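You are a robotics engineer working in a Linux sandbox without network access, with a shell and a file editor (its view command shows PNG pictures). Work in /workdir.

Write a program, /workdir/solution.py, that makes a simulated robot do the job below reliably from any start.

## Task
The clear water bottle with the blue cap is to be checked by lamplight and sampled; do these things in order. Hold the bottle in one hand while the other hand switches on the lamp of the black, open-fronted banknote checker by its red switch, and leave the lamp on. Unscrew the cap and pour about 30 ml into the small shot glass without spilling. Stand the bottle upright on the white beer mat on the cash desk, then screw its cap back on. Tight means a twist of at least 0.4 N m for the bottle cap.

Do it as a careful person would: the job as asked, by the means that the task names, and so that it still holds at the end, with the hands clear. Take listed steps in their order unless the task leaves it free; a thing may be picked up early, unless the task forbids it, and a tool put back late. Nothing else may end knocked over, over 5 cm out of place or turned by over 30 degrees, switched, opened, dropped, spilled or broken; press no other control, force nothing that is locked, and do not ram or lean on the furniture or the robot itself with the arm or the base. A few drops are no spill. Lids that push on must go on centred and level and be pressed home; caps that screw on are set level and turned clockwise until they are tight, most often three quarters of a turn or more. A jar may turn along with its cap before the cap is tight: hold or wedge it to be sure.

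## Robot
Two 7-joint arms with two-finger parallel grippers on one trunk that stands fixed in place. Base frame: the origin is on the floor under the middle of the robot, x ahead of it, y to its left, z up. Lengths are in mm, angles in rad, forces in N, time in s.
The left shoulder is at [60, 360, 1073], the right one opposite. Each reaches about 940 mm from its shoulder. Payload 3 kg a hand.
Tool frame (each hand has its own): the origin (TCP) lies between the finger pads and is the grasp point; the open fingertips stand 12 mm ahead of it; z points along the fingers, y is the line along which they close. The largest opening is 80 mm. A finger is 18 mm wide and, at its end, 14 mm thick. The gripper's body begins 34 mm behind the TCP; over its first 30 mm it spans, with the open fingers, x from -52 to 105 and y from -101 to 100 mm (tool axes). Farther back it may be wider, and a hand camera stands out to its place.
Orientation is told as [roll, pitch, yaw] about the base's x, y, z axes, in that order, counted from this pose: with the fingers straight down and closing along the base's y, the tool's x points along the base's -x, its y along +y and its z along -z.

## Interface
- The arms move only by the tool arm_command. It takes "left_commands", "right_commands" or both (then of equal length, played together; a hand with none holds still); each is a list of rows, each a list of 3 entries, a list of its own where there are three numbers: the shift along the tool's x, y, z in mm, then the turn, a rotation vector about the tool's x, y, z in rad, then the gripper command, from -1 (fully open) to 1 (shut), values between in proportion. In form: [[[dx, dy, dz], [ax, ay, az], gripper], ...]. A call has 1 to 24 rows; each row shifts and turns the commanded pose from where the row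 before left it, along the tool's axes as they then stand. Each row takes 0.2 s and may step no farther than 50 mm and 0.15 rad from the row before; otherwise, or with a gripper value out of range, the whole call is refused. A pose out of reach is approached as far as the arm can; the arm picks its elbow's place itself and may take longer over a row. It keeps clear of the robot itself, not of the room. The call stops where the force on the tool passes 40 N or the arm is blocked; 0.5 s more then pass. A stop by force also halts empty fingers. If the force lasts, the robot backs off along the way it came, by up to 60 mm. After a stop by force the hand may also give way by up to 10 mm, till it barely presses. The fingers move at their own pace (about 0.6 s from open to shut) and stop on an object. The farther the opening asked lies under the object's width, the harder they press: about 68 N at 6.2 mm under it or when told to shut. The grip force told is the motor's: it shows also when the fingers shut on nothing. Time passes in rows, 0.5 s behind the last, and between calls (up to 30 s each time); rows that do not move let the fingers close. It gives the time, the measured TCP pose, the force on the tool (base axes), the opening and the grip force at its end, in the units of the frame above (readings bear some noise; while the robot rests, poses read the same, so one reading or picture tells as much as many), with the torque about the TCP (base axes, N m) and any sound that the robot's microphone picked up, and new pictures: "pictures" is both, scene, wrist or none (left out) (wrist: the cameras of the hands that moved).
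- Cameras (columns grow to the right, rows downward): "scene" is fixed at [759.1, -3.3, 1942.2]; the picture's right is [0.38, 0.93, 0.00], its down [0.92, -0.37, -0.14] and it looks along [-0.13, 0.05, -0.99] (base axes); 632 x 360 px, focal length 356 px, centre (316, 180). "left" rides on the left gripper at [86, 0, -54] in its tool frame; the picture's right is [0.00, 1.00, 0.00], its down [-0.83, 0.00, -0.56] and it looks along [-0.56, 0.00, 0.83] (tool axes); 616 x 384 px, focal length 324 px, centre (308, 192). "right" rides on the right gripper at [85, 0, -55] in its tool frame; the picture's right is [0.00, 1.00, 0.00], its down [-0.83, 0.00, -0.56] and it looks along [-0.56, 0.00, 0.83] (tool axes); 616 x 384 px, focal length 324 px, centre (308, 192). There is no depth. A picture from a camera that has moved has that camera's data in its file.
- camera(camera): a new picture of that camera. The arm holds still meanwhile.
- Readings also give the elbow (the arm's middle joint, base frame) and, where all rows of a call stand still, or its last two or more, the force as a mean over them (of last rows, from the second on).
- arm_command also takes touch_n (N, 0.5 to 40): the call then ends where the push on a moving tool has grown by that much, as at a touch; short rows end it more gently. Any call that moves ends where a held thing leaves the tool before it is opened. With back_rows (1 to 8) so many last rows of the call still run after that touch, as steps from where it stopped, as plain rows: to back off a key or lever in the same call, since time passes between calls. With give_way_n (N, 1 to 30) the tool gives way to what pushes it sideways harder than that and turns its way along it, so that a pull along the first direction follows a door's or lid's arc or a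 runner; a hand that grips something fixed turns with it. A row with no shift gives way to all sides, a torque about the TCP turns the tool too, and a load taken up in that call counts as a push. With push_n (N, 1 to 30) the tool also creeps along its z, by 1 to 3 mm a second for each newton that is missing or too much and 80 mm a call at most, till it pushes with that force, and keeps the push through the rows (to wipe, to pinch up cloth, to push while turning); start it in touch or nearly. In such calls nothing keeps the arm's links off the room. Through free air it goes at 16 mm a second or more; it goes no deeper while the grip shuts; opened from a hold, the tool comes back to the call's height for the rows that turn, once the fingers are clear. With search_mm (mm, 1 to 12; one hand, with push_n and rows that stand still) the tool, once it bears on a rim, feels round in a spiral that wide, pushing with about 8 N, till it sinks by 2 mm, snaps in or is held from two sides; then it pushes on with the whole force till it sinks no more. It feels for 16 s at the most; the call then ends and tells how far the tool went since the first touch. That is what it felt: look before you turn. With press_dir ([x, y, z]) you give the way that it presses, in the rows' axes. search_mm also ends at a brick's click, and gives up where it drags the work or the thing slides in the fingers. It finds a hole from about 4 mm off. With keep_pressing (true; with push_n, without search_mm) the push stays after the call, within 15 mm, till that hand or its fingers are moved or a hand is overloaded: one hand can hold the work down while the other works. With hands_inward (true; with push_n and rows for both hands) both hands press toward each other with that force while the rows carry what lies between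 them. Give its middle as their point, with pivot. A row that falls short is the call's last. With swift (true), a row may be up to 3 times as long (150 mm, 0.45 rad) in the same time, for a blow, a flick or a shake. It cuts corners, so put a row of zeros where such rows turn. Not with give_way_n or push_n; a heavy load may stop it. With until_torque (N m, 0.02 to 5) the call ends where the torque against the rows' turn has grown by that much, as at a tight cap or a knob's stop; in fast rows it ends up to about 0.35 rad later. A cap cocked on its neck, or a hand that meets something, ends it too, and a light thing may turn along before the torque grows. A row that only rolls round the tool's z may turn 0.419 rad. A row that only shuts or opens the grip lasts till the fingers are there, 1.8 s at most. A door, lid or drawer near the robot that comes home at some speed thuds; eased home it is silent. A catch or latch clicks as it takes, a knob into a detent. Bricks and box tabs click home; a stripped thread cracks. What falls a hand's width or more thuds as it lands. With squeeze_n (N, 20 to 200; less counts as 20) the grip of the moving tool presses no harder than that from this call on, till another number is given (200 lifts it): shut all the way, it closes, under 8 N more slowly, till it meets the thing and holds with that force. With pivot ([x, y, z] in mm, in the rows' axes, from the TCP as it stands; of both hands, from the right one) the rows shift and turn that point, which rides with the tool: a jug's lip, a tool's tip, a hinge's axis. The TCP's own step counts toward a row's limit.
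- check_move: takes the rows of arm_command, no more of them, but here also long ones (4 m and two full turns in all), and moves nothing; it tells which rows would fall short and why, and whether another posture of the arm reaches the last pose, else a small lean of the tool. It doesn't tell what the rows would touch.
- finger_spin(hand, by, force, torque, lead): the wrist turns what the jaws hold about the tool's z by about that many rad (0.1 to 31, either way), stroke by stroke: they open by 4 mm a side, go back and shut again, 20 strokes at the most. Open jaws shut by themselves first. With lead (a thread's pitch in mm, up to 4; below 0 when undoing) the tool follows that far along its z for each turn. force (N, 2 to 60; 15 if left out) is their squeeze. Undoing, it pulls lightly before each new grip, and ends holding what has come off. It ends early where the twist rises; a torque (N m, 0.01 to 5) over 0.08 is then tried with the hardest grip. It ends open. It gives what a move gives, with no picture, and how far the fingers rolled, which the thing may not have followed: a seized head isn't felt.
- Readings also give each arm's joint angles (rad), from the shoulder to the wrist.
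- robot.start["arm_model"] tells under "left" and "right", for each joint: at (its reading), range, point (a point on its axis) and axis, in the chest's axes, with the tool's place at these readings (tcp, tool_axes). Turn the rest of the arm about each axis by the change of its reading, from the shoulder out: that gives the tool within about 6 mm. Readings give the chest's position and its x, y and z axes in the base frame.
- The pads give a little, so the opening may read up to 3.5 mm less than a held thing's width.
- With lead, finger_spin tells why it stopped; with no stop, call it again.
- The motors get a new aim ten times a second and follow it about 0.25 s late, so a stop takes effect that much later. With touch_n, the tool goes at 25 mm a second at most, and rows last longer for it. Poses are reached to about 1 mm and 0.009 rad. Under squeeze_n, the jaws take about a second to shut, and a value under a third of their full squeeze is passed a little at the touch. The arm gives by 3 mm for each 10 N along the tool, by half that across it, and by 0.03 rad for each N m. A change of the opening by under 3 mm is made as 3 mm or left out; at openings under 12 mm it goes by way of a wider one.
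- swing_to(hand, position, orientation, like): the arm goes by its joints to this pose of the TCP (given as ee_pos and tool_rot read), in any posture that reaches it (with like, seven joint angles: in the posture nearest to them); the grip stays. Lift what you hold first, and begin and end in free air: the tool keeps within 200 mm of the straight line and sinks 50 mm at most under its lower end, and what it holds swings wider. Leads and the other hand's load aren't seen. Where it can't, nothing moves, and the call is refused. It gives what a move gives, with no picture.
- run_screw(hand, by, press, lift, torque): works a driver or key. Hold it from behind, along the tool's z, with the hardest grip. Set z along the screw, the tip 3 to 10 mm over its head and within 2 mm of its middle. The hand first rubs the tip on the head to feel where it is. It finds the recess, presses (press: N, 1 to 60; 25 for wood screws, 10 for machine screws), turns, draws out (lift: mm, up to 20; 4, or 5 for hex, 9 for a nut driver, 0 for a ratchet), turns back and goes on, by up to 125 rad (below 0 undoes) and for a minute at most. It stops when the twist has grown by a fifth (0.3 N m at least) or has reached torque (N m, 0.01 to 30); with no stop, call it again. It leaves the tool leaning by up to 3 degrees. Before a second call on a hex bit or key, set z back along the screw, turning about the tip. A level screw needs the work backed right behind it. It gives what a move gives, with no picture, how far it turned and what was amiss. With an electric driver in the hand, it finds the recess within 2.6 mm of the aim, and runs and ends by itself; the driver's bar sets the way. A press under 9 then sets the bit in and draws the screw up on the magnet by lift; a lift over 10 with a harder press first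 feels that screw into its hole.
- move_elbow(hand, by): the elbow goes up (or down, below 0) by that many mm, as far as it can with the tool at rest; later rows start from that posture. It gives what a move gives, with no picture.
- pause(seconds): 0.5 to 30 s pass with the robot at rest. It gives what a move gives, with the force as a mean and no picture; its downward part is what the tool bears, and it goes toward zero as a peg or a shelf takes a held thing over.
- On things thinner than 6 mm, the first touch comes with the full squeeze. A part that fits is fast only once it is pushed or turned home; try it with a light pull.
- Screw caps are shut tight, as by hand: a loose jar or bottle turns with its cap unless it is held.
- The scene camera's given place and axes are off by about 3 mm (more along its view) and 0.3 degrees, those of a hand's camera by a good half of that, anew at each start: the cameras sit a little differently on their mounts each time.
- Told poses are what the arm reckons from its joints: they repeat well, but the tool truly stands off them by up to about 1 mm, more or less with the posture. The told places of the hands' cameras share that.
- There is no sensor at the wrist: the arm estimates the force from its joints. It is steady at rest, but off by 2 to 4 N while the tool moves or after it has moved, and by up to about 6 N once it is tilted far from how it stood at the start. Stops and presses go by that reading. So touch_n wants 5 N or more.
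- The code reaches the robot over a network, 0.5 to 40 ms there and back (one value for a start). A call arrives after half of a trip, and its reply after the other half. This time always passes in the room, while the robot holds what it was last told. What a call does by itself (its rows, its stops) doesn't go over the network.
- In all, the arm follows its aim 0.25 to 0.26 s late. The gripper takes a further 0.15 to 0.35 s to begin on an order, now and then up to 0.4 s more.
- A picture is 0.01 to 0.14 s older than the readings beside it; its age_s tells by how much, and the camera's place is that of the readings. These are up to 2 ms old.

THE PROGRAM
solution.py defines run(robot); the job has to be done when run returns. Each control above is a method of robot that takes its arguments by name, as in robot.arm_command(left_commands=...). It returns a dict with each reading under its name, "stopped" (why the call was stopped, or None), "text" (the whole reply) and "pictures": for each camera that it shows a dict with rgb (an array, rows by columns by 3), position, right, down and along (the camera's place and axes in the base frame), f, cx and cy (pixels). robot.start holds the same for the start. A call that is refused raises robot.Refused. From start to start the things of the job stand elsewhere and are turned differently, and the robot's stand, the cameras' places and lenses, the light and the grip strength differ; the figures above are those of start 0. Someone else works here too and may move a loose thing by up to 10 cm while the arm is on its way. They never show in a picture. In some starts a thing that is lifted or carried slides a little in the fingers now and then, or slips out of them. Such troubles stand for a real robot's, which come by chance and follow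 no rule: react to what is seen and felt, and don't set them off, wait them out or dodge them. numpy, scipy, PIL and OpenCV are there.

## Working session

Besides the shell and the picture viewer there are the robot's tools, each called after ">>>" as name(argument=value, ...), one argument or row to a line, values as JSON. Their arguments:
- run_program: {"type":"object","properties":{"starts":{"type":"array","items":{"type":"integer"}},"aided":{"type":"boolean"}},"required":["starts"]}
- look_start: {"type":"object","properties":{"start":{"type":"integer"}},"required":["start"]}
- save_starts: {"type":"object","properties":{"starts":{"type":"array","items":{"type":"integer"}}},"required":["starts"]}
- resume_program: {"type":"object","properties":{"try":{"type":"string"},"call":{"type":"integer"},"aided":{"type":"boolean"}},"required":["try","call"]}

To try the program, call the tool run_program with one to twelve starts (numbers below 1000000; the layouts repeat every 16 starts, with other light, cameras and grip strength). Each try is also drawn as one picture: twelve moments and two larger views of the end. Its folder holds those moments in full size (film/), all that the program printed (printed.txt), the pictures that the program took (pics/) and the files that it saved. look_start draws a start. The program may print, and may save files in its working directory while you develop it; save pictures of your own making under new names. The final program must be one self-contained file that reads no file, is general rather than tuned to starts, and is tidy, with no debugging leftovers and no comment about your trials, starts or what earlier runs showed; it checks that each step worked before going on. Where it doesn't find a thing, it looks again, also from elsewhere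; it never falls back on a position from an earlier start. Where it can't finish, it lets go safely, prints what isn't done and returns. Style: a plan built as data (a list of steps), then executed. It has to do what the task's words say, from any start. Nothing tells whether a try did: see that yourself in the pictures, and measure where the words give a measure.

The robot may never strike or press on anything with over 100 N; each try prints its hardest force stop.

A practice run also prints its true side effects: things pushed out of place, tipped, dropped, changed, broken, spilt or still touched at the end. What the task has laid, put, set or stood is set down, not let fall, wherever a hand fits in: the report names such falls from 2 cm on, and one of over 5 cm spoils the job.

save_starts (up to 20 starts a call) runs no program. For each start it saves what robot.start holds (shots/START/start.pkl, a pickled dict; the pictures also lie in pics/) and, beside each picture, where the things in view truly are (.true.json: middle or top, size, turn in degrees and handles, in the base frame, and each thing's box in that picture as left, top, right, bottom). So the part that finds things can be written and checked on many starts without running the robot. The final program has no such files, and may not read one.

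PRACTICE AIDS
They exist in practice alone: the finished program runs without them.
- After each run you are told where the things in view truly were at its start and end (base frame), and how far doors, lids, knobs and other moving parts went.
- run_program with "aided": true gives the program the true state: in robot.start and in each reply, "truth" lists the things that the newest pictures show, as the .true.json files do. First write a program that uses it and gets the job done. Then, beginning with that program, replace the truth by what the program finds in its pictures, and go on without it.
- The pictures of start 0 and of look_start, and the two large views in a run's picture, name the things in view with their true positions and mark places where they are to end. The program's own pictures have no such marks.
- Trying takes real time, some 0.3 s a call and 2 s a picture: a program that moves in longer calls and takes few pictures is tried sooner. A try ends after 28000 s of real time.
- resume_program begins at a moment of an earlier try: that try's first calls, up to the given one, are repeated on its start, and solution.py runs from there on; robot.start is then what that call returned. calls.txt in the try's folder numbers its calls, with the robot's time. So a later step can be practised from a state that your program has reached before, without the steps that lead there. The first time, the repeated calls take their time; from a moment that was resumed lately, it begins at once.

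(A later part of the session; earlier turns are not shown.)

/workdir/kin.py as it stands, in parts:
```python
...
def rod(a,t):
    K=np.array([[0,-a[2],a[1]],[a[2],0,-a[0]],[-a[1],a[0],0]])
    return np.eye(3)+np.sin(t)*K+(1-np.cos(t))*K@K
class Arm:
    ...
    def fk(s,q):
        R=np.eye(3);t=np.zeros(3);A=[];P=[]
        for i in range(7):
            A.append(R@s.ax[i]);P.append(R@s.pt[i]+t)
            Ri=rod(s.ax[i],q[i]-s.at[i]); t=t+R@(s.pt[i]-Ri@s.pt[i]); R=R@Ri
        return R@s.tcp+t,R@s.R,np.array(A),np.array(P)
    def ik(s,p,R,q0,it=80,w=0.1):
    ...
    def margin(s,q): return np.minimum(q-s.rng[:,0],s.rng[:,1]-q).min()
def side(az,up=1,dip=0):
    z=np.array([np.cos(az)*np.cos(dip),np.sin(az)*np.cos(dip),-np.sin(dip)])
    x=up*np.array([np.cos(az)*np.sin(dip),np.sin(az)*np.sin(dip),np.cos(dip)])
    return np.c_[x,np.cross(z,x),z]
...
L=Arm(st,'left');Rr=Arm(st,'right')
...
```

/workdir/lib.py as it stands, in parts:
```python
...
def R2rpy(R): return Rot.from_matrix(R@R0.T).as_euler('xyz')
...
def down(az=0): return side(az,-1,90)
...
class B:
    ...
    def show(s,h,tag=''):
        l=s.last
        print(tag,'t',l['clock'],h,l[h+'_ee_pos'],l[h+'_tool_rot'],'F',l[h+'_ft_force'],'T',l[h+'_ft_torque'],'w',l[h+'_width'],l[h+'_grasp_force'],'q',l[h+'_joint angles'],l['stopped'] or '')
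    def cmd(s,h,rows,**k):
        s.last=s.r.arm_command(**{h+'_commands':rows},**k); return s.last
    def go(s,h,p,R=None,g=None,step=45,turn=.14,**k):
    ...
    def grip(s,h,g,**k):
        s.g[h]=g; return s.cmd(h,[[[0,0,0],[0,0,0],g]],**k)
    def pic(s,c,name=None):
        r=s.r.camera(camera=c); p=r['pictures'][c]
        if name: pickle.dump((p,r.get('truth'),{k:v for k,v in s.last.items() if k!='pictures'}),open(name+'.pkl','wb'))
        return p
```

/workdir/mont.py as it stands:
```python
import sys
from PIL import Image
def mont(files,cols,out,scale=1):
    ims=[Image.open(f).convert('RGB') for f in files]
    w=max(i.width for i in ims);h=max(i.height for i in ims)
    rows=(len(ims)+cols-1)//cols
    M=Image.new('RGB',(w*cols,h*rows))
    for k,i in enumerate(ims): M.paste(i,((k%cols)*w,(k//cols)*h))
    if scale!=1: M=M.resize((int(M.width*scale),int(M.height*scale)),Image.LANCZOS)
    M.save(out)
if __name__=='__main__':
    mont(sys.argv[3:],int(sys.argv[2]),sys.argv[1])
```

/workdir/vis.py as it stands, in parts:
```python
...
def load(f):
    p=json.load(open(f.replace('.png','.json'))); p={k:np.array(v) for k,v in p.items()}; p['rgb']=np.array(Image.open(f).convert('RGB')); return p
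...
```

View /workdir/v/a.png

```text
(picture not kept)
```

```bash
cd /workdir
cat > t2.py <<'E'
import numpy as np
zs=np.arange(2.25,238,.5); r=np.interp(zs,[0,143,198,238],[32.8,32.8,11,11])
def V(th,lip=11):
    t=np.radians(th)
    # liquid where  z cos - u sin <= lip value ; u toward pour direction
    u0=(zs*np.cos(t)-(238*np.cos(t)-lip*np.sin(t)))/np.sin(t)
    c=np.clip(u0/r,-1,1)
    return (r*r*(np.arccos(c)-c*np.sqrt(1-c*c))).sum()*.5/1000
for th in range(50,101,2): print(th,round(V(th),1),end=' | ')
print()
for h in (90,100,110,120,130,143,155,170): print(h,round((np.pi*r*r*(zs<h)).sum()*.5/1000),end=' | ')
E
python3 t2.py
```

```text
50 576.5 | 52 576.1 | 54 575.7 | 56 575.3 | 58 574.8 | 60 574.2 | 62 573.6 | 64 572.7 | 66 570.1 | 68 564.8 | 70 557.0 | 72 546.2 | 74 531.5 | 76 511.4 | 78 483.4 | 80 443.0 | 82 391.1 | 84 334.1 | 86 274.8 | 88 215.5 | 90 158.2 | 92 105.0 | 94 58.7 | 96 25.2 | 98 9.4 | 100 2.4 | 
90 297 | 100 331 | 110 365 | 120 399 | 130 433 | 143 477 | 155 512 | 170 541 | 
```

```bash
cd /workdir; cat > t3.py <<'E'
from kin import *
like=np.array([-0.3,0.55,0.5,2.0,1.8,1.0,0.6])
print('grasp')
for b in [(564,209),(609,97),(579,135),(650,200),(801,337),(793,172),(730,203),(754,323),(804,274),(603,-178),(670,-204),(569,162),(640,0)]:
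    d=np.degrees(np.arctan2(b[1]-360,b[0]-60))
    out=[]
    for da in (-25,-35,-45,-55):
        q,e=L.ik(np.array([*b,1018.]),side(np.radians(d+da)),like,w=0.3)
        out.append('%4.0f:%.2f%s'%(d+da,L.margin(q),'' if e<1 else '!'))
    print(b,*out,q,L.fk(q)[3][3].round())
print('pour')
for g in [(564,-216),(693,-236),(622,-56),(678,-129),(578,-79)]:
  for psi,al in [(-90,-90),(-70,-90),(-70,-110),(-80,-110),(-90,-110),(-90,-120),(-60,-90),(-100,-100)]:
    a=np.radians(al);dv=np.array([np.cos(a),np.sin(a),0]);ax=np.cross([0,0,1],dv)
    q=like;ms=[]
    for th in (0,15,30,45,60,70,80,90):
        R=rod(ax,np.radians(th))@side(np.radians(psi))
        mouth=np.array([*g,max(990,915+238*np.cos(np.radians(th))+34*np.sin(np.radians(th)))])-dv*(10+max(0,70-th))
        q,e=L.ik(mouth-120*R[:,0],R,q,w=0.1)
        ms.append(L.margin(q) if e<1 else -1)
    print(g,psi,al,np.array(ms),q)
E
python3 t3.py
```

```text
grasp
(564, 209)  -42:0.37  -52:0.42  -62:0.50  -72:0.59 [-0.59  0.15  0.52  2.45  1.74  1.38  0.53] [ 181.  392. 1374.]
(609, 97)  -51:0.44  -61:0.70  -71:0.77  -81:0.85 [-0.44  0.38  0.63  2.19  1.7   1.21  0.59] [ 242.  392. 1342.]
(579, 135)  -48:0.41  -58:0.56  -68:0.62  -78:0.71 [-0.5   0.26  0.6   2.33  1.73  1.3   0.56] [ 211.  390. 1361.]
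(650, 200)  -40:0.43  -50:0.69  -60:0.77  -70:0.86 [-0.55  0.37  0.55  2.18  1.72  1.24  0.59] [ 235.  417. 1343.]
(801, 337)  -27:0.55  -37:0.82  -47:1.04  -57:1.05 [-0.57  0.67  0.47  1.7   1.64  1.1   0.75] [ 294.  467. 1274.]
(793, 172)  -39:0.58  -49:0.88  -59:1.03  -69:0.99 [-0.38  0.73  0.53  1.63  1.59  1.05  0.78] [ 321.  420. 1260.]
(730, 203)  -38:0.49  -48:0.77  -58:1.00  -68:1.13 [-0.49  0.55  0.54  1.91  1.67  1.13  0.67] [ 280.  430. 1304.]
(754, 323)  -28:0.49  -38:0.76  -48:0.98  -58:1.15 [-0.61  0.56  0.48  1.88  1.68  1.15  0.69] [ 269.  460. 1302.]
(804, 274)  -32:0.56  -42:0.85  -52:1.06  -62:1.03 [-0.5   0.7   0.49  1.66  1.62  1.08  0.77] [ 307.  449. 1267.]
(603, -178)  -70:0.62  -80:0.91  -90:0.94 -100:0.92 [0.06 0.81 0.68 1.6  1.49 0.97 0.8 ] [ 329.  293. 1245.]
(670, -204)  -68:0.71  -78:0.78  -88:0.80  -98:0.75 [0.21 0.97 0.56 1.25 1.42 0.98 0.95] [ 345.  255. 1193.]
(569, 162)  -46:0.41  -56:0.49  -66:0.56  -76:0.65 [-0.54  0.21  0.57  2.39  1.74  1.34  0.54] [ 197.  389. 1368.]
(640, 0)  -57:0.51  -67:0.79  -77:1.03  -87:1.11 [-0.28  0.58  0.67  1.93  1.62  1.08  0.66] [ 292.  373. 1302.]
pour
(564, -216) -90 -90 [1.07 1.1  0.94 0.6  0.34 0.3  0.36 0.34] [ 1.68  1.12 -1.46  1.57  1.12  1.47  1.73]
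(564, -216) -70 -90 [0.52 0.65 0.75 0.67 0.4  0.42 0.41 0.36] [ 1.91  1.21 -1.51  1.81  1.18  1.08  1.71]
(564, -216) -70 -110 [0.58 0.69 0.81 0.62 0.54 0.58 0.66 0.78] [ 1.71  0.78 -1.05  1.91  1.05  0.27  1.3 ]
(564, -216) -80 -110 [0.88 1.05 0.95 0.83 0.79 0.69 0.69 0.67] [ 1.7   0.79 -1.1   1.85  0.91  0.53  1.41]
(564, -216) -90 -110 [1.09 1.2  1.12 0.91 0.68 0.6  0.6  0.6 ] [ 1.62  0.78 -1.09  1.74  0.81  0.77  1.48]
(564, -216) -90 -120 [1.06 1.15 1.17 1.05 0.94 0.84 0.79 0.75] [ 1.39  0.62 -0.76  1.8   0.67  0.42  1.33]
(564, -216) -60 -90 [0.21 0.26 0.44 0.53 0.57 0.48 0.42 0.35] [ 1.98  1.24 -1.49  1.9   1.2   0.88  1.72]
(564, -216) -100 -100 [1.07 1.13 0.9  0.68 0.48 0.42 0.44 0.45] [ 1.56  0.97 -1.26  1.5   0.94  1.36  1.63]
(693, -236) -90 -90 [0.85 0.98 0.73 0.52 0.38 0.33 0.27 0.15] [ 1.06  1.26 -1.28  0.74  1.15  1.61  1.93]
(693, -236) -70 -90 [0.87 0.93 0.84 0.61 0.43 0.39 0.35 0.28] [ 1.44  1.26 -1.4   1.28  1.15  1.16  1.79]
(693, -236) -70 -110 [0.84 0.91 0.87 0.82 0.82 0.8  0.77 0.7 ] [ 1.32  1.02 -0.96  1.4   1.01  0.47  1.37]
(693, -236) -80 -110 [0.83 0.92 0.99 0.87 0.74 0.69 0.67 0.63] [ 1.27  1.04 -1.    1.28  0.93  0.74  1.45]
(693, -236) -90 -110 [0.77 0.88 0.88 0.76 0.67 0.63 0.6  0.56] [ 1.17  1.09 -1.01  1.08  0.89  1.02  1.52]
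(693, -236) -90 -120 [0.72 0.81 0.87 0.9  0.85 0.82 0.79 0.74] [ 1.07  0.99 -0.74  1.16  0.78  0.71  1.32]
(693, -236) -60 -90 [0.52 0.67 0.55 0.7  0.49 0.42 0.36 0.3 ] [ 1.54  1.29 -1.4   1.42  1.16  0.94  1.78]
(693, -236) -100 -100 [ 0.73  0.85  0.71  0.57  0.46  0.4   0.33 -1.  ] [ 0.68  1.22 -0.29  0.35  0.28  1.59  1.98]
(622, -56) -90 -90 [1.05 1.03 1.01 0.78 0.54 0.42 0.38 0.44] [ 1.43  0.65 -1.14  1.81  0.65  1.12  1.64]
(622, -56) -70 -90 [0.83 0.89 0.89 0.88 0.62 0.42 0.48 0.57] [ 1.74  0.79 -1.36  2.05  0.92  0.75  1.5 ]
(622, -56) -70 -110 [0.87 1.   1.01 0.93 0.72 0.6  0.53 0.59] [ 1.07  0.39 -0.54  2.11  0.81  0.02  1.06]
(622, -56) -80 -110 [1.05 1.05 1.05 1.04 0.93 0.84 0.79 0.73] [ 1.12  0.38 -0.65  2.07  0.48  0.27  1.35]
(622, -56) -90 -110 [1.15 1.14 1.14 1.08 0.93 0.8  0.71 0.62] [ 1.04  0.39 -0.62  1.96  0.34  0.53  1.46]
(622, -56) -90 -120 [1.13 1.21 1.2  1.18 1.11 0.98 0.88 0.86] [ 0.73  0.37 -0.28  1.99  0.4   0.29  1.2 ]
(622, -56) -60 -90 [0.57 0.69 0.88 0.73 0.61 0.6  0.66 0.65] [ 1.81  0.85 -1.37  2.13  1.07  0.55  1.43]
(622, -56) -100 -100 [1.13 1.14 1.   0.84 0.67 0.57 0.52 0.51] [ 1.19  0.55 -0.86  1.73  0.46  1.08  1.57]
(678, -129) -90 -90 [1.03 1.09 0.87 0.66 0.49 0.44 0.45 0.43] [ 1.31  1.05 -1.27  1.37  0.99  1.42  1.64]
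(678, -129) -70 -90 [0.87 1.07 0.96 0.81 0.54 0.5  0.52 0.5 ] [ 1.56  1.06 -1.35  1.68  1.07  0.97  1.58]
(678, -129) -70 -110 [0.93 1.1  0.99 0.85 0.74 0.7  0.69 0.79] [ 1.17  0.67 -0.69  1.77  0.85  0.21  1.18]
(678, -129) -80 -110 [1.02 1.11 1.17 1.06 0.92 0.84 0.8  0.76] [ 1.19  0.69 -0.77  1.69  0.71  0.48  1.32]
(678, -129) -90 -110 [0.96 1.06 1.03 0.93 0.81 0.75 0.72 0.69] [ 1.16  0.74 -0.81  1.56  0.65  0.76  1.38]
(678, -129) -90 -120 [0.92 1.01 1.07 1.09 1.03 0.99 0.95 0.88] [ 0.92  0.65 -0.49  1.6   0.57  0.47  1.2 ]
(678, -129) -60 -90 [0.58 0.72 0.76 0.63 0.65 0.59 0.58 0.53] [ 1.64  1.09 -1.35  1.78  1.14  0.75  1.55]
(678, -129) -100 -100 [0.91 1.   0.86 0.72 0.61 0.56 0.55 0.53] [ 1.16  0.96 -1.06  1.25  0.82  1.37  1.55]
(578, -79) -90 -90 [0.92 0.9  0.9  0.79 0.5  0.33 0.26 0.35] [ 1.58  0.55 -1.17  1.93  0.58  1.06  1.73]
(578, -79) -70 -90 [0.71 0.79 0.8  0.79 0.58 0.28 0.44 0.56] [ 1.92  0.86 -1.46  2.13  1.    0.8   1.52]
(578, -79) -70 -110 [0.76 0.88 0.91 0.89 0.65 0.52 0.47 0.58] [ 1.36  0.38 -0.74  2.19  0.91  0.    1.06]
(578, -79) -80 -110 [0.93 0.94 0.94 0.93 0.86 0.76 0.73 0.68] [ 1.39  0.36 -0.84  2.17  0.51  0.25  1.4 ]
(578, -79) -90 -110 [1.02 1.01 1.01 0.99 0.91 0.74 0.61 0.52] [ 1.2   0.32 -0.7   2.07  0.28  0.49  1.56]
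(578, -79) -90 -120 [1.07 1.07 1.07 1.05 1.01 0.9  0.8  0.78] [ 0.88  0.31 -0.35  2.1   0.35  0.24  1.3 ]
(578, -79) -60 -90 [0.45 0.56 0.73 0.71 0.54 0.58 0.65 0.62] [ 1.99  0.94 -1.46  2.2   1.14  0.61  1.46]
(578, -79) -100 -100 [1.08 1.06 1.02 0.84 0.63 0.51 0.43 0.41] [ 1.28  0.44 -0.85  1.86  0.39  1.01  1.67]
```

```bash
cd /workdir; cat >> lib.py <<'E'
    def swing(s,h,p,R,like=None):
        k={} if like is None else {'like':list(map(float,like))}
        s.last=s.r.swing_to(hand=h,position=list(map(float,p)),orientation=list(map(float,R2rpy(R))),**k); return s.last
    def do(s,name,**k):
        s.last=getattr(s.r,name)(**k); return s.last
    def extra(s):
        skip=('clock','left_','right_','chest')
        print('   >>',[l for l in s.last['text'].split('\n') if not l.startswith(skip)])
def truth(r,*names):
    for t in r.get('truth') or []:
        if t['name'] in names: print('   TRUE',{k:v for k,v in t.items() if k not in('box','size','axis','pivot','moves','shut_open')})
def tdict(r): return {t['name']:t for t in r['truth']}
Z=np.array([0,0,1.])
LIKE=[-0.3,0.55,0.5,2.0,1.8,1.0,0.6]
E
cat > e2.py <<'E'
def run(robot):
    b=B(robot); T=tdict(robot.start)
    bt=np.array(T['water bottle']['centre']); gl=np.array(T['shot glass']['centre']); sw=np.array(T['note checker power switch']['handles'][0])
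    az=np.degrees(np.arctan2(bt[1]-360,bt[0]-60))-35
    R=side(az); G=np.array([bt[0],bt[1],1018.])-3*R[:,2]
    b.swing('left',G-110*R[:,2]+[0,0,150],R,LIKE); b.show('left','swung'); b.extra()
    b.go('left',G-110*R[:,2],R); b.show('left','pre'); truth(robot.camera(camera='left'),'water bottle')
    b.go('left',G,R,step=20); b.show('left','at')
    b.grip('left',1,squeeze_n=60); b.show('left','grip'); b.extra(); truth(robot.camera(camera='left'),'water bottle')
    b.go('left',G+[0,0,90],R,step=20); b.show('left','lift')
    R=side(-70); H=np.array([700,sw[1]+190,1108.])
    b.go('left',H,R,step=25); b.show('left','hold')
    Rs=side(10,-1,32)
    p=sw+[-4,0,-22]-10*Rs[:,2]
    b.go('right',p+[-80,0,60],Rs,g=1); b.show('right','presw')
    b.go('right',p+[-30,0,0],Rs); b.go('right',p,Rs);b.show('right','sw'); b.pic('right','s1')
    b.go('right',p+[0,0,36],Rs,step=5,touch_n=15); b.show('right','flip'); b.extra(); truth(robot.camera(camera='right'),'note checker power switch')
    b.go('right',p+[-80,0,60],Rs); truth(robot.camera(camera='right'),'note checker power switch')
    b.go('right',[600,-200,1280],down(0),g=-1); b.show('right')
    R=side(-80); H=np.array([620,30,1060.])
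    b.go('left',H,R,step=25); b.show('left','station')
    r=robot.camera(camera='scene'); truth(r,'water bottle','bottle cap')
    c=np.array(tdict(r)['bottle cap']['centre'])
    b.go('right',c+[0,0,70],down(30)); b.show('right','overcap'); b.extra(); b.pic('right','c1')
    b.go('right',c+[0,0,5],down(30),step=20); b.show('right','atcap'); b.pic('right','c2')
    b.grip('right',1,squeeze_n=60); b.show('right','capgrip'); b.show('left'); b.pic('right','c3')
    for i in range(6):
        b.cmd('right',[[[0,0,-0.12],[0,0,-0.25],1]]*2); b.show('right','turn')
    b.extra()
    r=robot.camera(camera='right'); truth(r,'water bottle','bottle cap')
E
cat lib.py e2.py > solution.py
```

```text
(no output)
```

>>> run_program(
  starts=[0],
  aided=true,
)

```text
start 0: the program ran to its end; ended at 38 s after 32 calls; force stops 0; side effects: water bottle is still touched; water bottle/cap is still touched; picture: runs/003_start0/film.png
truly, at the start (base frame, mm): water bottle middle [649.0, 156.0, 1019.0], turned 84.0 degrees; note checker power switch middle [959.0, -100.0, 1021.0], turned to -25.0 degrees (shut -25.0, open 25.0); shot glass middle [678.0, -129.0, 930.0], turned 59.0 degrees; beer mat middle [613.0, 19.0, 901.0], turned 118.0 degrees; bottle cap middle [649.0, 156.0, 1132.0], turned 84.0 degrees
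truly, at the end (base frame, mm): water bottle middle [620.0, 28.0, 1061.0], turned 58.0 degrees; note checker power switch middle [953.0, -98.0, 1033.0], turned to 24.9 degrees (shut -25.0, open 25.0); shot glass middle [698.0, -93.0, 930.0], turned 61.0 degrees; beer mat middle [613.0, 19.0, 901.0], turned 118.0 degrees; bottle cap middle [620.0, 29.0, 1176.0], turned -132.0 degrees; banknote middle [770.0, -10.0, 900.0], its own corners [[742.0, 58.0, 900.0], [730.0, -72.0, 900.0], [798.0, -78.0, 901.0], [810.0, 52.0, 900.0]], 100% lying open; banknote without a foil stripe middle [750.0, 150.0, 900.0], its own corners [[709.0, 211.0, 900.0], [723.0, 82.0, 900.0], [791.0, 89.0, 900.0], [777.0, 218.0, 900.0]], 100% lying open; card terminal clear key middle [717.0, -201.0, 939.0], slid to -0.0 (shut 0.0, open 3.0); card terminal 7 key middle [744.0, -201.0, 939.0], slid to -0.0 (shut 0.0, open 3.0); ink pad middle [620.0, 280.0, 906.0], turned -90.0 degrees; coin counter crank middle [847.0, 175.0, 945.0], turned to -0.0 degrees (shut 0.0, open 360.0); card terminal 4 key middle [771.0, -201.0, 939.0], slid to -0.0 (shut 0.0, open 3.0); card terminal 0 key middle [717.0, -230.0, 939.0], slid to -0.0 (shut 0.0, open 3.0); card terminal 8 key middle [744.0, -230.0, 939.0], slid to -0.0 (shut 0.0, open 3.0); card terminal 1 key middle [798.0, -201.0, 939.0], slid to -0.0 (shut 0.0, open 3.0); card terminal 5 key middle [771.0, -230.0, 939.0], slid to -0.0 (shut 0.0, open 3.0)
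truly, parts that move: note checker power switch turns from -25 (shut) to 25 (open) degrees: -25 at the start, -25 to 25 on the way, 24.9 at the end; coin counter crank turns from 0 (shut) to 360 (open) degrees: -0 at the start, -0 to -0 on the way, -0 at the end; token drawer slides from 0 (shut) to 336 (open) mm: 0 at the start, 0 to 0 on the way, 0 at the end; card terminal clear key slides from 0 (shut) to 3 (open) mm: -0 at the start, -0 to -0 on the way, -0 at the end; card terminal 7 key slides from 0 (shut) to 3 (open) mm: -0 at the start, -0 to -0 on the way, -0 at the end; card terminal 4 key slides from 0 (shut) to 3 (open) mm: -0 at the start, -0 to -0 on the way, -0 at the end; card terminal 1 key slides from 0 (shut) to 3 (open) mm: -0 at the start, -0 to -0 on the way, -0 at the end; card terminal 2 key slides from 0 (shut) to 3 (open) mm: -0 at the start, -0 to -0 on the way, -0 at the end

station t 24.9 left [619.4, 30.0, 1059.3] [1.606, 1.564, -2.939] F [-1.2, 0.9, -5.6] T [-0.24, -0.53, -0.22] w 67.6 61.2 q [0.257, 0.283, 0.026, 2.114, 1.908, 1.267, 0.7] 
   TRUE {'name': 'water bottle', 'centre': [620.0, 27.0, 1061.0], 'yaw': 57.0, 'tilt': 0, 'foot_top_z': [941.0, 1180.0]}
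   TRUE {'name': 'bottle cap', 'centre': [621.0, 28.0, 1174.0], 'yaw': 57.0, 'tilt': 0, 'foot_top_z': [1165.0, 1183.0]}
overcap t 27.4 right [622.5, 26.4, 1243.2] [0.002, 0.003, 0.518] F [0.6, -0.1, 0.2] T [0.04, -0.01, -0.1] w 79.6 0.0 q [0.37, 0.552, 0.41, 0.873, -0.213, 1.754, 0.168] 
   >> ["right joints allow a turn about the tool's z of: [1.92, -4.014]"]
atcap t 29.6 right [620.2, 29.4, 1178.4] [-0.005, 0.0, 0.527] F [2.0, -2.2, 0.0] T [0.51, 0.06, -0.03] w 79.6 0.1 q [0.314, 0.454, 0.415, 1.203, -0.183, 1.52, 0.171] 
capgrip t 31.8 right [621.1, 29.3, 1178.7] [-0.005, 0.0, 0.529] F [1.7, -2.0, 0.2] T [0.46, -0.03, 0.01] w 31.4 60.4 q [0.314, 0.457, 0.414, 1.197, -0.185, 1.522, 0.169] 
 t 31.8 left [619.6, 30.2, 1059.6] [1.696, 1.564, -2.848] F [-1.0, 0.6, -5.4] T [-0.16, -0.48, -0.33] w 67.6 59.8 q [0.257, 0.283, 0.026, 2.112, 1.906, 1.269, 0.698] 
turn t 32.8 right [620.6, 29.2, 1179.0] [-0.003, 0.004, 1.026] F [0.8, -0.5, 0.2] T [0.25, 0.04, -0.19] w 31.4 60.0 q [0.272, 0.464, 0.475, 1.197, -0.211, 1.527, -0.314] 
turn t 33.7 right [620.4, 29.2, 1179.4] [0.002, 0.002, 1.529] F [1.6, -1.2, 1.6] T [0.26, 0.0, -0.09] w 31.4 60.1 q [0.229, 0.476, 0.539, 1.196, -0.237, 1.532, -0.801] 
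turn t 34.7 right [620.5, 29.4, 1179.2] [0.012, 0.003, 2.03] F [1.6, -2.1, 2.0] T [-0.04, 0.31, -0.05] w 31.4 60.0 q [0.195, 0.501, 0.6, 1.173, -0.274, 1.559, -1.286] 
turn t 35.6 right [620.2, 29.2, 1179.6] [0.01, 0.002, 2.527] F [-0.1, -2.3, 3.3] T [0.07, 0.34, -0.17] w 31.4 60.3 q [0.129, 0.522, 0.707, 1.176, -0.333, 1.564, -1.756] 
turn t 36.6 right [619.9, 29.3, 1179.9] [0.014, -0.003, 3.028] F [0.7, -2.2, 1.1] T [0.01, 0.08, -0.04] w 31.4 60.3 q [0.094, 0.543, 0.771, 1.168, -0.375, 1.58, -2.238] 
turn t 37.5 right [620.0, 29.1, 1180.0] [0.012, -0.002, -2.752] F [2.7, -2.0, 3.7] T [-0.09, 0.18, -0.09] w 31.4 60.8 q [0.049, 0.557, 0.841, 1.18, -0.415, 1.576, -2.721] 
   >> ["right joints allow a turn about the tool's z of: [4.887, -1.047]"]
   TRUE {'name': 'water bottle', 'centre': [620.0, 28.0, 1061.0], 'yaw': 58.0, 'tilt': 1, 'foot_top_z': [941.0, 1180.0]}
   TRUE {'name': 'bottle cap', 'centre': [620.0, 29.0, 1176.0], 'yaw': -132.0, 'tilt': 0, 'foot_top_z': [1167.0, 1185.0]}
```

```bash
cd /workdir; head -24 runs/003_start0/printed.txt | cut -c1-230; cat runs/003_start0/calls.txt | tr '\n' ';'
```

```text
solution.py:62: UserWarning: Gimbal lock detected. Setting third angle to zero since it is not possible to uniquely determine all angles.
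  b.swing('left',G-110*R[:,2]+[0,0,150],R,LIKE); b.show('left','swung'); b.extra()
swung t 3.3 left [582.8, 247.4, 1168.2] [-3.002, 1.571, -0.803] F [0.5, -2.2, -0.2] T [-0.08, -0.61, -0.47] w 80.0 0.0 q [0.113, -0.269, -0.152, 2.498, 1.939, 1.093, 0.805] 
   >> []
pre t 4.7 left [582.1, 247.7, 1017.7] [-2.443, 1.567, -0.246] F [-0.3, -1.2, 0.4] T [-0.05, -0.49, -0.38] w 80.0 0.1 q [0.096, 0.065, -0.185, 2.541, 2.053, 1.318, 0.473] 
   TRUE {'name': 'water bottle', 'centre': [649.0, 156.0, 1019.0], 'yaw': 84.0, 'tilt': 0, 'foot_top_z': [900.0, 1138.0]}
at t 6.7 left [647.9, 158.4, 1017.2] [0.594, 1.566, 2.788] F [1.8, -0.7, -1.4] T [-0.24, -0.61, -0.6] w 80.0 0.2 q [0.202, 0.222, -0.073, 2.309, 2.231, 1.173, 0.485] 
grip t 7.8 left [647.8, 158.4, 1017.5] [0.131, 1.567, 2.327] F [1.4, -1.0, -1.4] T [-0.21, -0.7, -0.58] w 67.6 61.2 q [0.202, 0.222, -0.073, 2.309, 2.231, 1.173, 0.483] 
   >> ["left joints allow a turn about the tool's z of: [4.189, -1.571]"]
   TRUE {'name': 'water bottle', 'centre': [650.0, 156.0, 1019.0], 'yaw': 84.0, 'tilt': 0, 'foot_top_z': [900.0, 1138.0]}
lift t 9.4 left [647.3, 158.6, 1107.6] [-0.799, 1.571, 1.394] F [1.2, -1.0, -6.1] T [-0.13, -0.79, -0.43] w 67.6 60.8 q [0.211, 0.038, -0.061, 2.299, 2.168, 1.044, 0.639] 
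hold t 11.5 left [700.8, 91.0, 1109.3] [-1.559, 1.567, 0.369] F [-1.8, 0.5, -5.9] T [-0.06, -0.67, -0.24] w 67.6 61.0 q [0.222, 0.291, -0.037, 1.972, 1.946, 1.168, 0.799] 
presw t 15.0 right [857.4, -101.0, 1061.0] [0.0, -1.018, 0.178] F [-0.7, -1.7, 0.2] T [0.25, -0.23, -0.02] w 0.0 51.2 q [0.433, 0.689, -0.248, 1.487, -0.705, -0.047, 0.871] 
sw t 16.7 right [939.2, -102.1, 999.7] [-0.001, -1.007, 0.174] F [-1.6, -1.4, -0.6] T [0.19, -0.35, 0.09] w 0.0 51.3 q [0.241, 1.091, 0.014, 0.939, -0.586, 0.124, 0.611] 
flip t 18.9 right [938.8, -101.4, 1033.7] [-0.009, -1.016, 0.182] F [-1.6, -0.1, -2.9] T [0.22, -0.29, -0.19] w 0.0 52.0 q [0.234, 1.035, 0.035, 0.96, -0.578, 0.155, 0.583] 
   >> ["right joints allow a turn about the tool's z of: [2.269, -4.363]", 'the right forearm leant on something, up to 7 N', 'heard: click']
   TRUE {'name': 'note checker power switch', 'centre': [962.0, -99.0, 1037.0], 'handles': [[954.0, -99.0, 1041.0]], 'now': 25.0}
   TRUE {'name': 'note checker power switch', 'centre': [953.0, -98.0, 1033.0], 'handles': [[944.0, -98.0, 1037.0]], 'now': 24.9}
 t 22.4 right [598.4, -199.0, 1280.4] [-0.002, -0.007, -0.002] F [-0.5, -1.7, -0.2] T [0.26, -0.19, -0.08] w 79.6 0.0 q [0.037, 0.035, 0.262, 1.489, -0.012, 1.613, 0.3] 
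station t 24.9 left [619.4, 30.0, 1059.3] [1.606, 1.564, -2.939] F [-1.2, 0.9, -5.6] T [-0.24, -0.53, -0.22] w 67.6 61.2 q [0.257, 0.283, 0.026, 2.114, 1.908, 1.267, 0.7] 
   TRUE {'name': 'water bottle', 'centre': [620.0, 27.0, 1061.0], 'yaw': 57.0, 'tilt': 0, 'foot_top_z': [941.0, 1180.0]}
   TRUE {'name': 'bottle cap', 'centre': [621.0, 28.0, 1174.0], 'yaw': 57.0, 'tilt': 0, 'foot_top_z': [1165.0, 1183.0]}
overcap t 27.4 right [622.5, 26.4, 1243.2] [0.002, 0.003, 0.518] F [0.6, -0.1, 0.2] T [0.04, -0.01, -0.1] w 79.6 0.0 q [0.37, 0.552, 0.41, 0.873, -0.213, 1.754, 0.168] 
   >> ["right joints allow a turn about the tool's z of: [1.92, -4.014]"]
1 3.3 s swing_to;2 4.7 s arm_command;3 4.7 s camera;4 6.7 s arm_command;5 7.8 s arm_command;6 7.8 s camera;7 9.4 s arm_command;8 11.5 s arm_command;9 15.0 s arm_command;10 16.0 s arm_command;11 16.7 s arm_command;12 16.8 s camera;13 18.9 s arm_command;14 19.0 s camera;15 20.1 s arm_command;16 20.1 s camera;17 22.4 s arm_command;18 24.9 s arm_command;19 24.9 s camera;20 27.4 s arm_command;21 27.4 s camera;22 29.6 s arm_command;23 29.6 s camera;24 31.8 s arm_command;25 31.8 s camera;26 32.8 s arm_command;27 33.7 s arm_command;28 34.7 s arm_command;29 35.6 s arm_command;30 36.6 s arm_command;31 37.5 s arm_command;32 37.6 s camera;
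```

View /workdir/runs/003_start0/film.png

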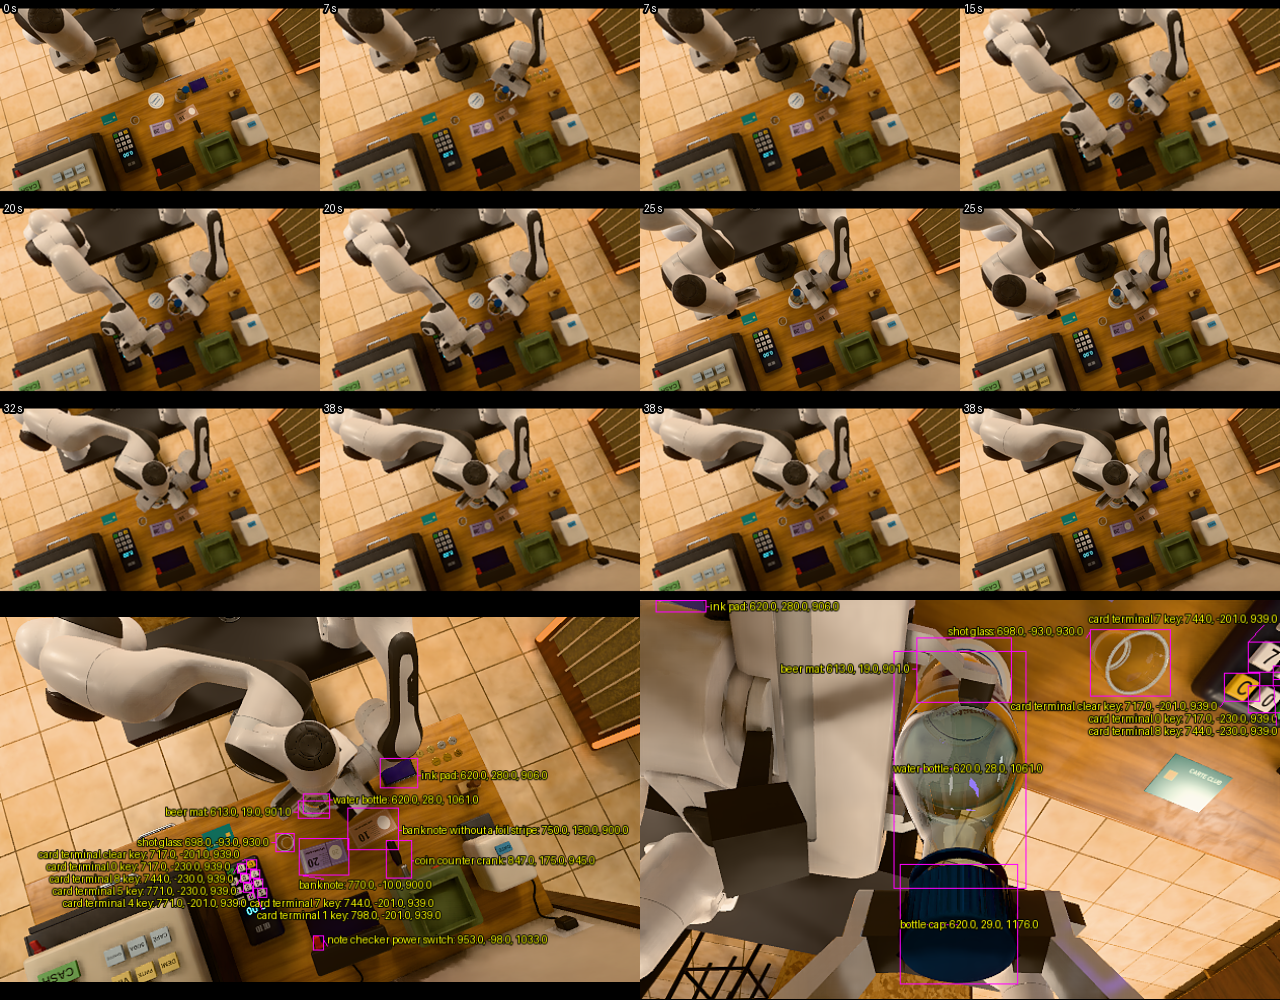

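```bash
cd /workdir; ls -la --time-style=full-iso runs/003_start0 runs/003_start0/pics runs/003_start0/film | cut -c24- | grep -v json | head -50; python3 - <<'E'
import pickle
from kin import *
for n in ('s1','c1'):
    p,t,l=pickle.load(open(f'/workdir/runs/003_start0/{n}.pkl','rb'))
    print(n,[ (x['name'],x['centre']) for x in t if 'glass' in x['name']])
for q in ([0.433, 0.689, -0.248, 1.487, -0.705, -0.047, 0.871],[0.241, 1.091, 0.014, 0.939, -0.586, 0.124, 0.611]):
    print(Rr.fk(q)[3][3:].round())
from mont import mont
import glob
f=sorted(glob.glob('runs/003_start0/pics/*right.png'))
print(f); mont(f[1:7],3,'v/a.png')
E
```

```text
t    4096 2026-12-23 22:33:55.095725408 +0000 .
t    4096 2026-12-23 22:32:02.039720639 +0000 ..
t  718233 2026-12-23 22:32:52.651033454 +0000 c1.pkl
t  718227 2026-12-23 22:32:56.847111335 +0000 c2.pkl
t  718441 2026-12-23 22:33:01.968387858 +0000 c3.pkl
t     635 1970-01-01 00:00:00.000000000 +0000 calls.txt
t    4096 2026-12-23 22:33:55.087725407 +0000 film
t 1523366 1970-01-01 00:00:00.000000000 +0000 film.png
t    4096 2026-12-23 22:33:17.556155768 +0000 pics
t    5164 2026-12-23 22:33:17.563723825 +0000 printed.txt
t  718089 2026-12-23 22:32:30.628335902 +0000 s1.pkl
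t    5004 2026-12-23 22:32:02.048121730 +0000 solution.py



t   4096 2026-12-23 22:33:55.087725407 +0000 .
t   4096 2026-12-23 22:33:55.095725408 +0000 ..
t 344335 1970-01-01 00:00:00.000000000 +0000 00_0s.png
t 301436 1970-01-01 00:00:00.000000000 +0000 01_7s.png
t 301436 1970-01-01 00:00:00.000000000 +0000 02_7s.png
t 296471 1970-01-01 00:00:00.000000000 +0000 03_15s.png
t 297957 1970-01-01 00:00:00.000000000 +0000 04_20s.png
t 297957 1970-01-01 00:00:00.000000000 +0000 05_20s.png
t 342946 1970-01-01 00:00:00.000000000 +0000 06_25s.png
t 342946 1970-01-01 00:00:00.000000000 +0000 07_25s.png
t 302706 1970-01-01 00:00:00.000000000 +0000 08_32s.png
t 301356 1970-01-01 00:00:00.000000000 +0000 09_38s.png
t 301356 1970-01-01 00:00:00.000000000 +0000 10_38s.png
t 341610 1970-01-01 00:00:00.000000000 +0000 11_38s.png



t   4096 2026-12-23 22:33:17.556155768 +0000 .
t   4096 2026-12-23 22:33:55.095725408 +0000 ..
t 306026 1970-01-01 00:00:00.000000000 +0000 000_left.png
t 289058 1970-01-01 00:00:00.000000000 +0000 000_right.png
t 390911 1970-01-01 00:00:00.000000000 +0000 000_scene.png
t 311308 1970-01-01 00:00:00.000000000 +0000 003_left.png
t 311370 1970-01-01 00:00:00.000000000 +0000 007_left.png
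t 227682 1970-01-01 00:00:00.000000000 +0000 014_right.png
t 234315 1970-01-01 00:00:00.000000000 +0000 016_right.png
t 232738 1970-01-01 00:00:00.000000000 +0000 019_right.png
t 391184 1970-01-01 00:00:00.000000000 +0000 022_scene.png
t 326646 1970-01-01 00:00:00.000000000 +0000 024_right.png
t 326547 1970-01-01 00:00:00.000000000 +0000 026_right.png
t 321577 1970-01-01 00:00:00.000000000 +0000 029_right.png
t 316612 1970-01-01 00:00:00.000000000 +0000 037_right.png
s1 [('shot glass', [702.0, -98.0, 933.0])]
c1 [('shot glass', [698.0, -93.0, 930.0])]
[[ 307. -268. 1266.]
 [ 667. -204. 1123.]
 [ 667. -204. 1123.]
 [ 774. -116. 1115.]]
[[ 369. -283. 1145.]
 [ 738. -189. 1049.]
 [ 738. -189. 1049.]
 [ 856. -116. 1053.]]
['runs/003_start0/pics/000_right.png', 'runs/003_start0/pics/014_right.png', 'runs/003_start0/pics/016_right.png', 'runs/003_start0/pics/019_right.png', 'runs/003_start0/pics/024_right.png', 'runs/003_start0/pics/026_right.png', 'runs/003_start0/pics/029_right.png', 'runs/003_start0/pics/037_right.png']
```

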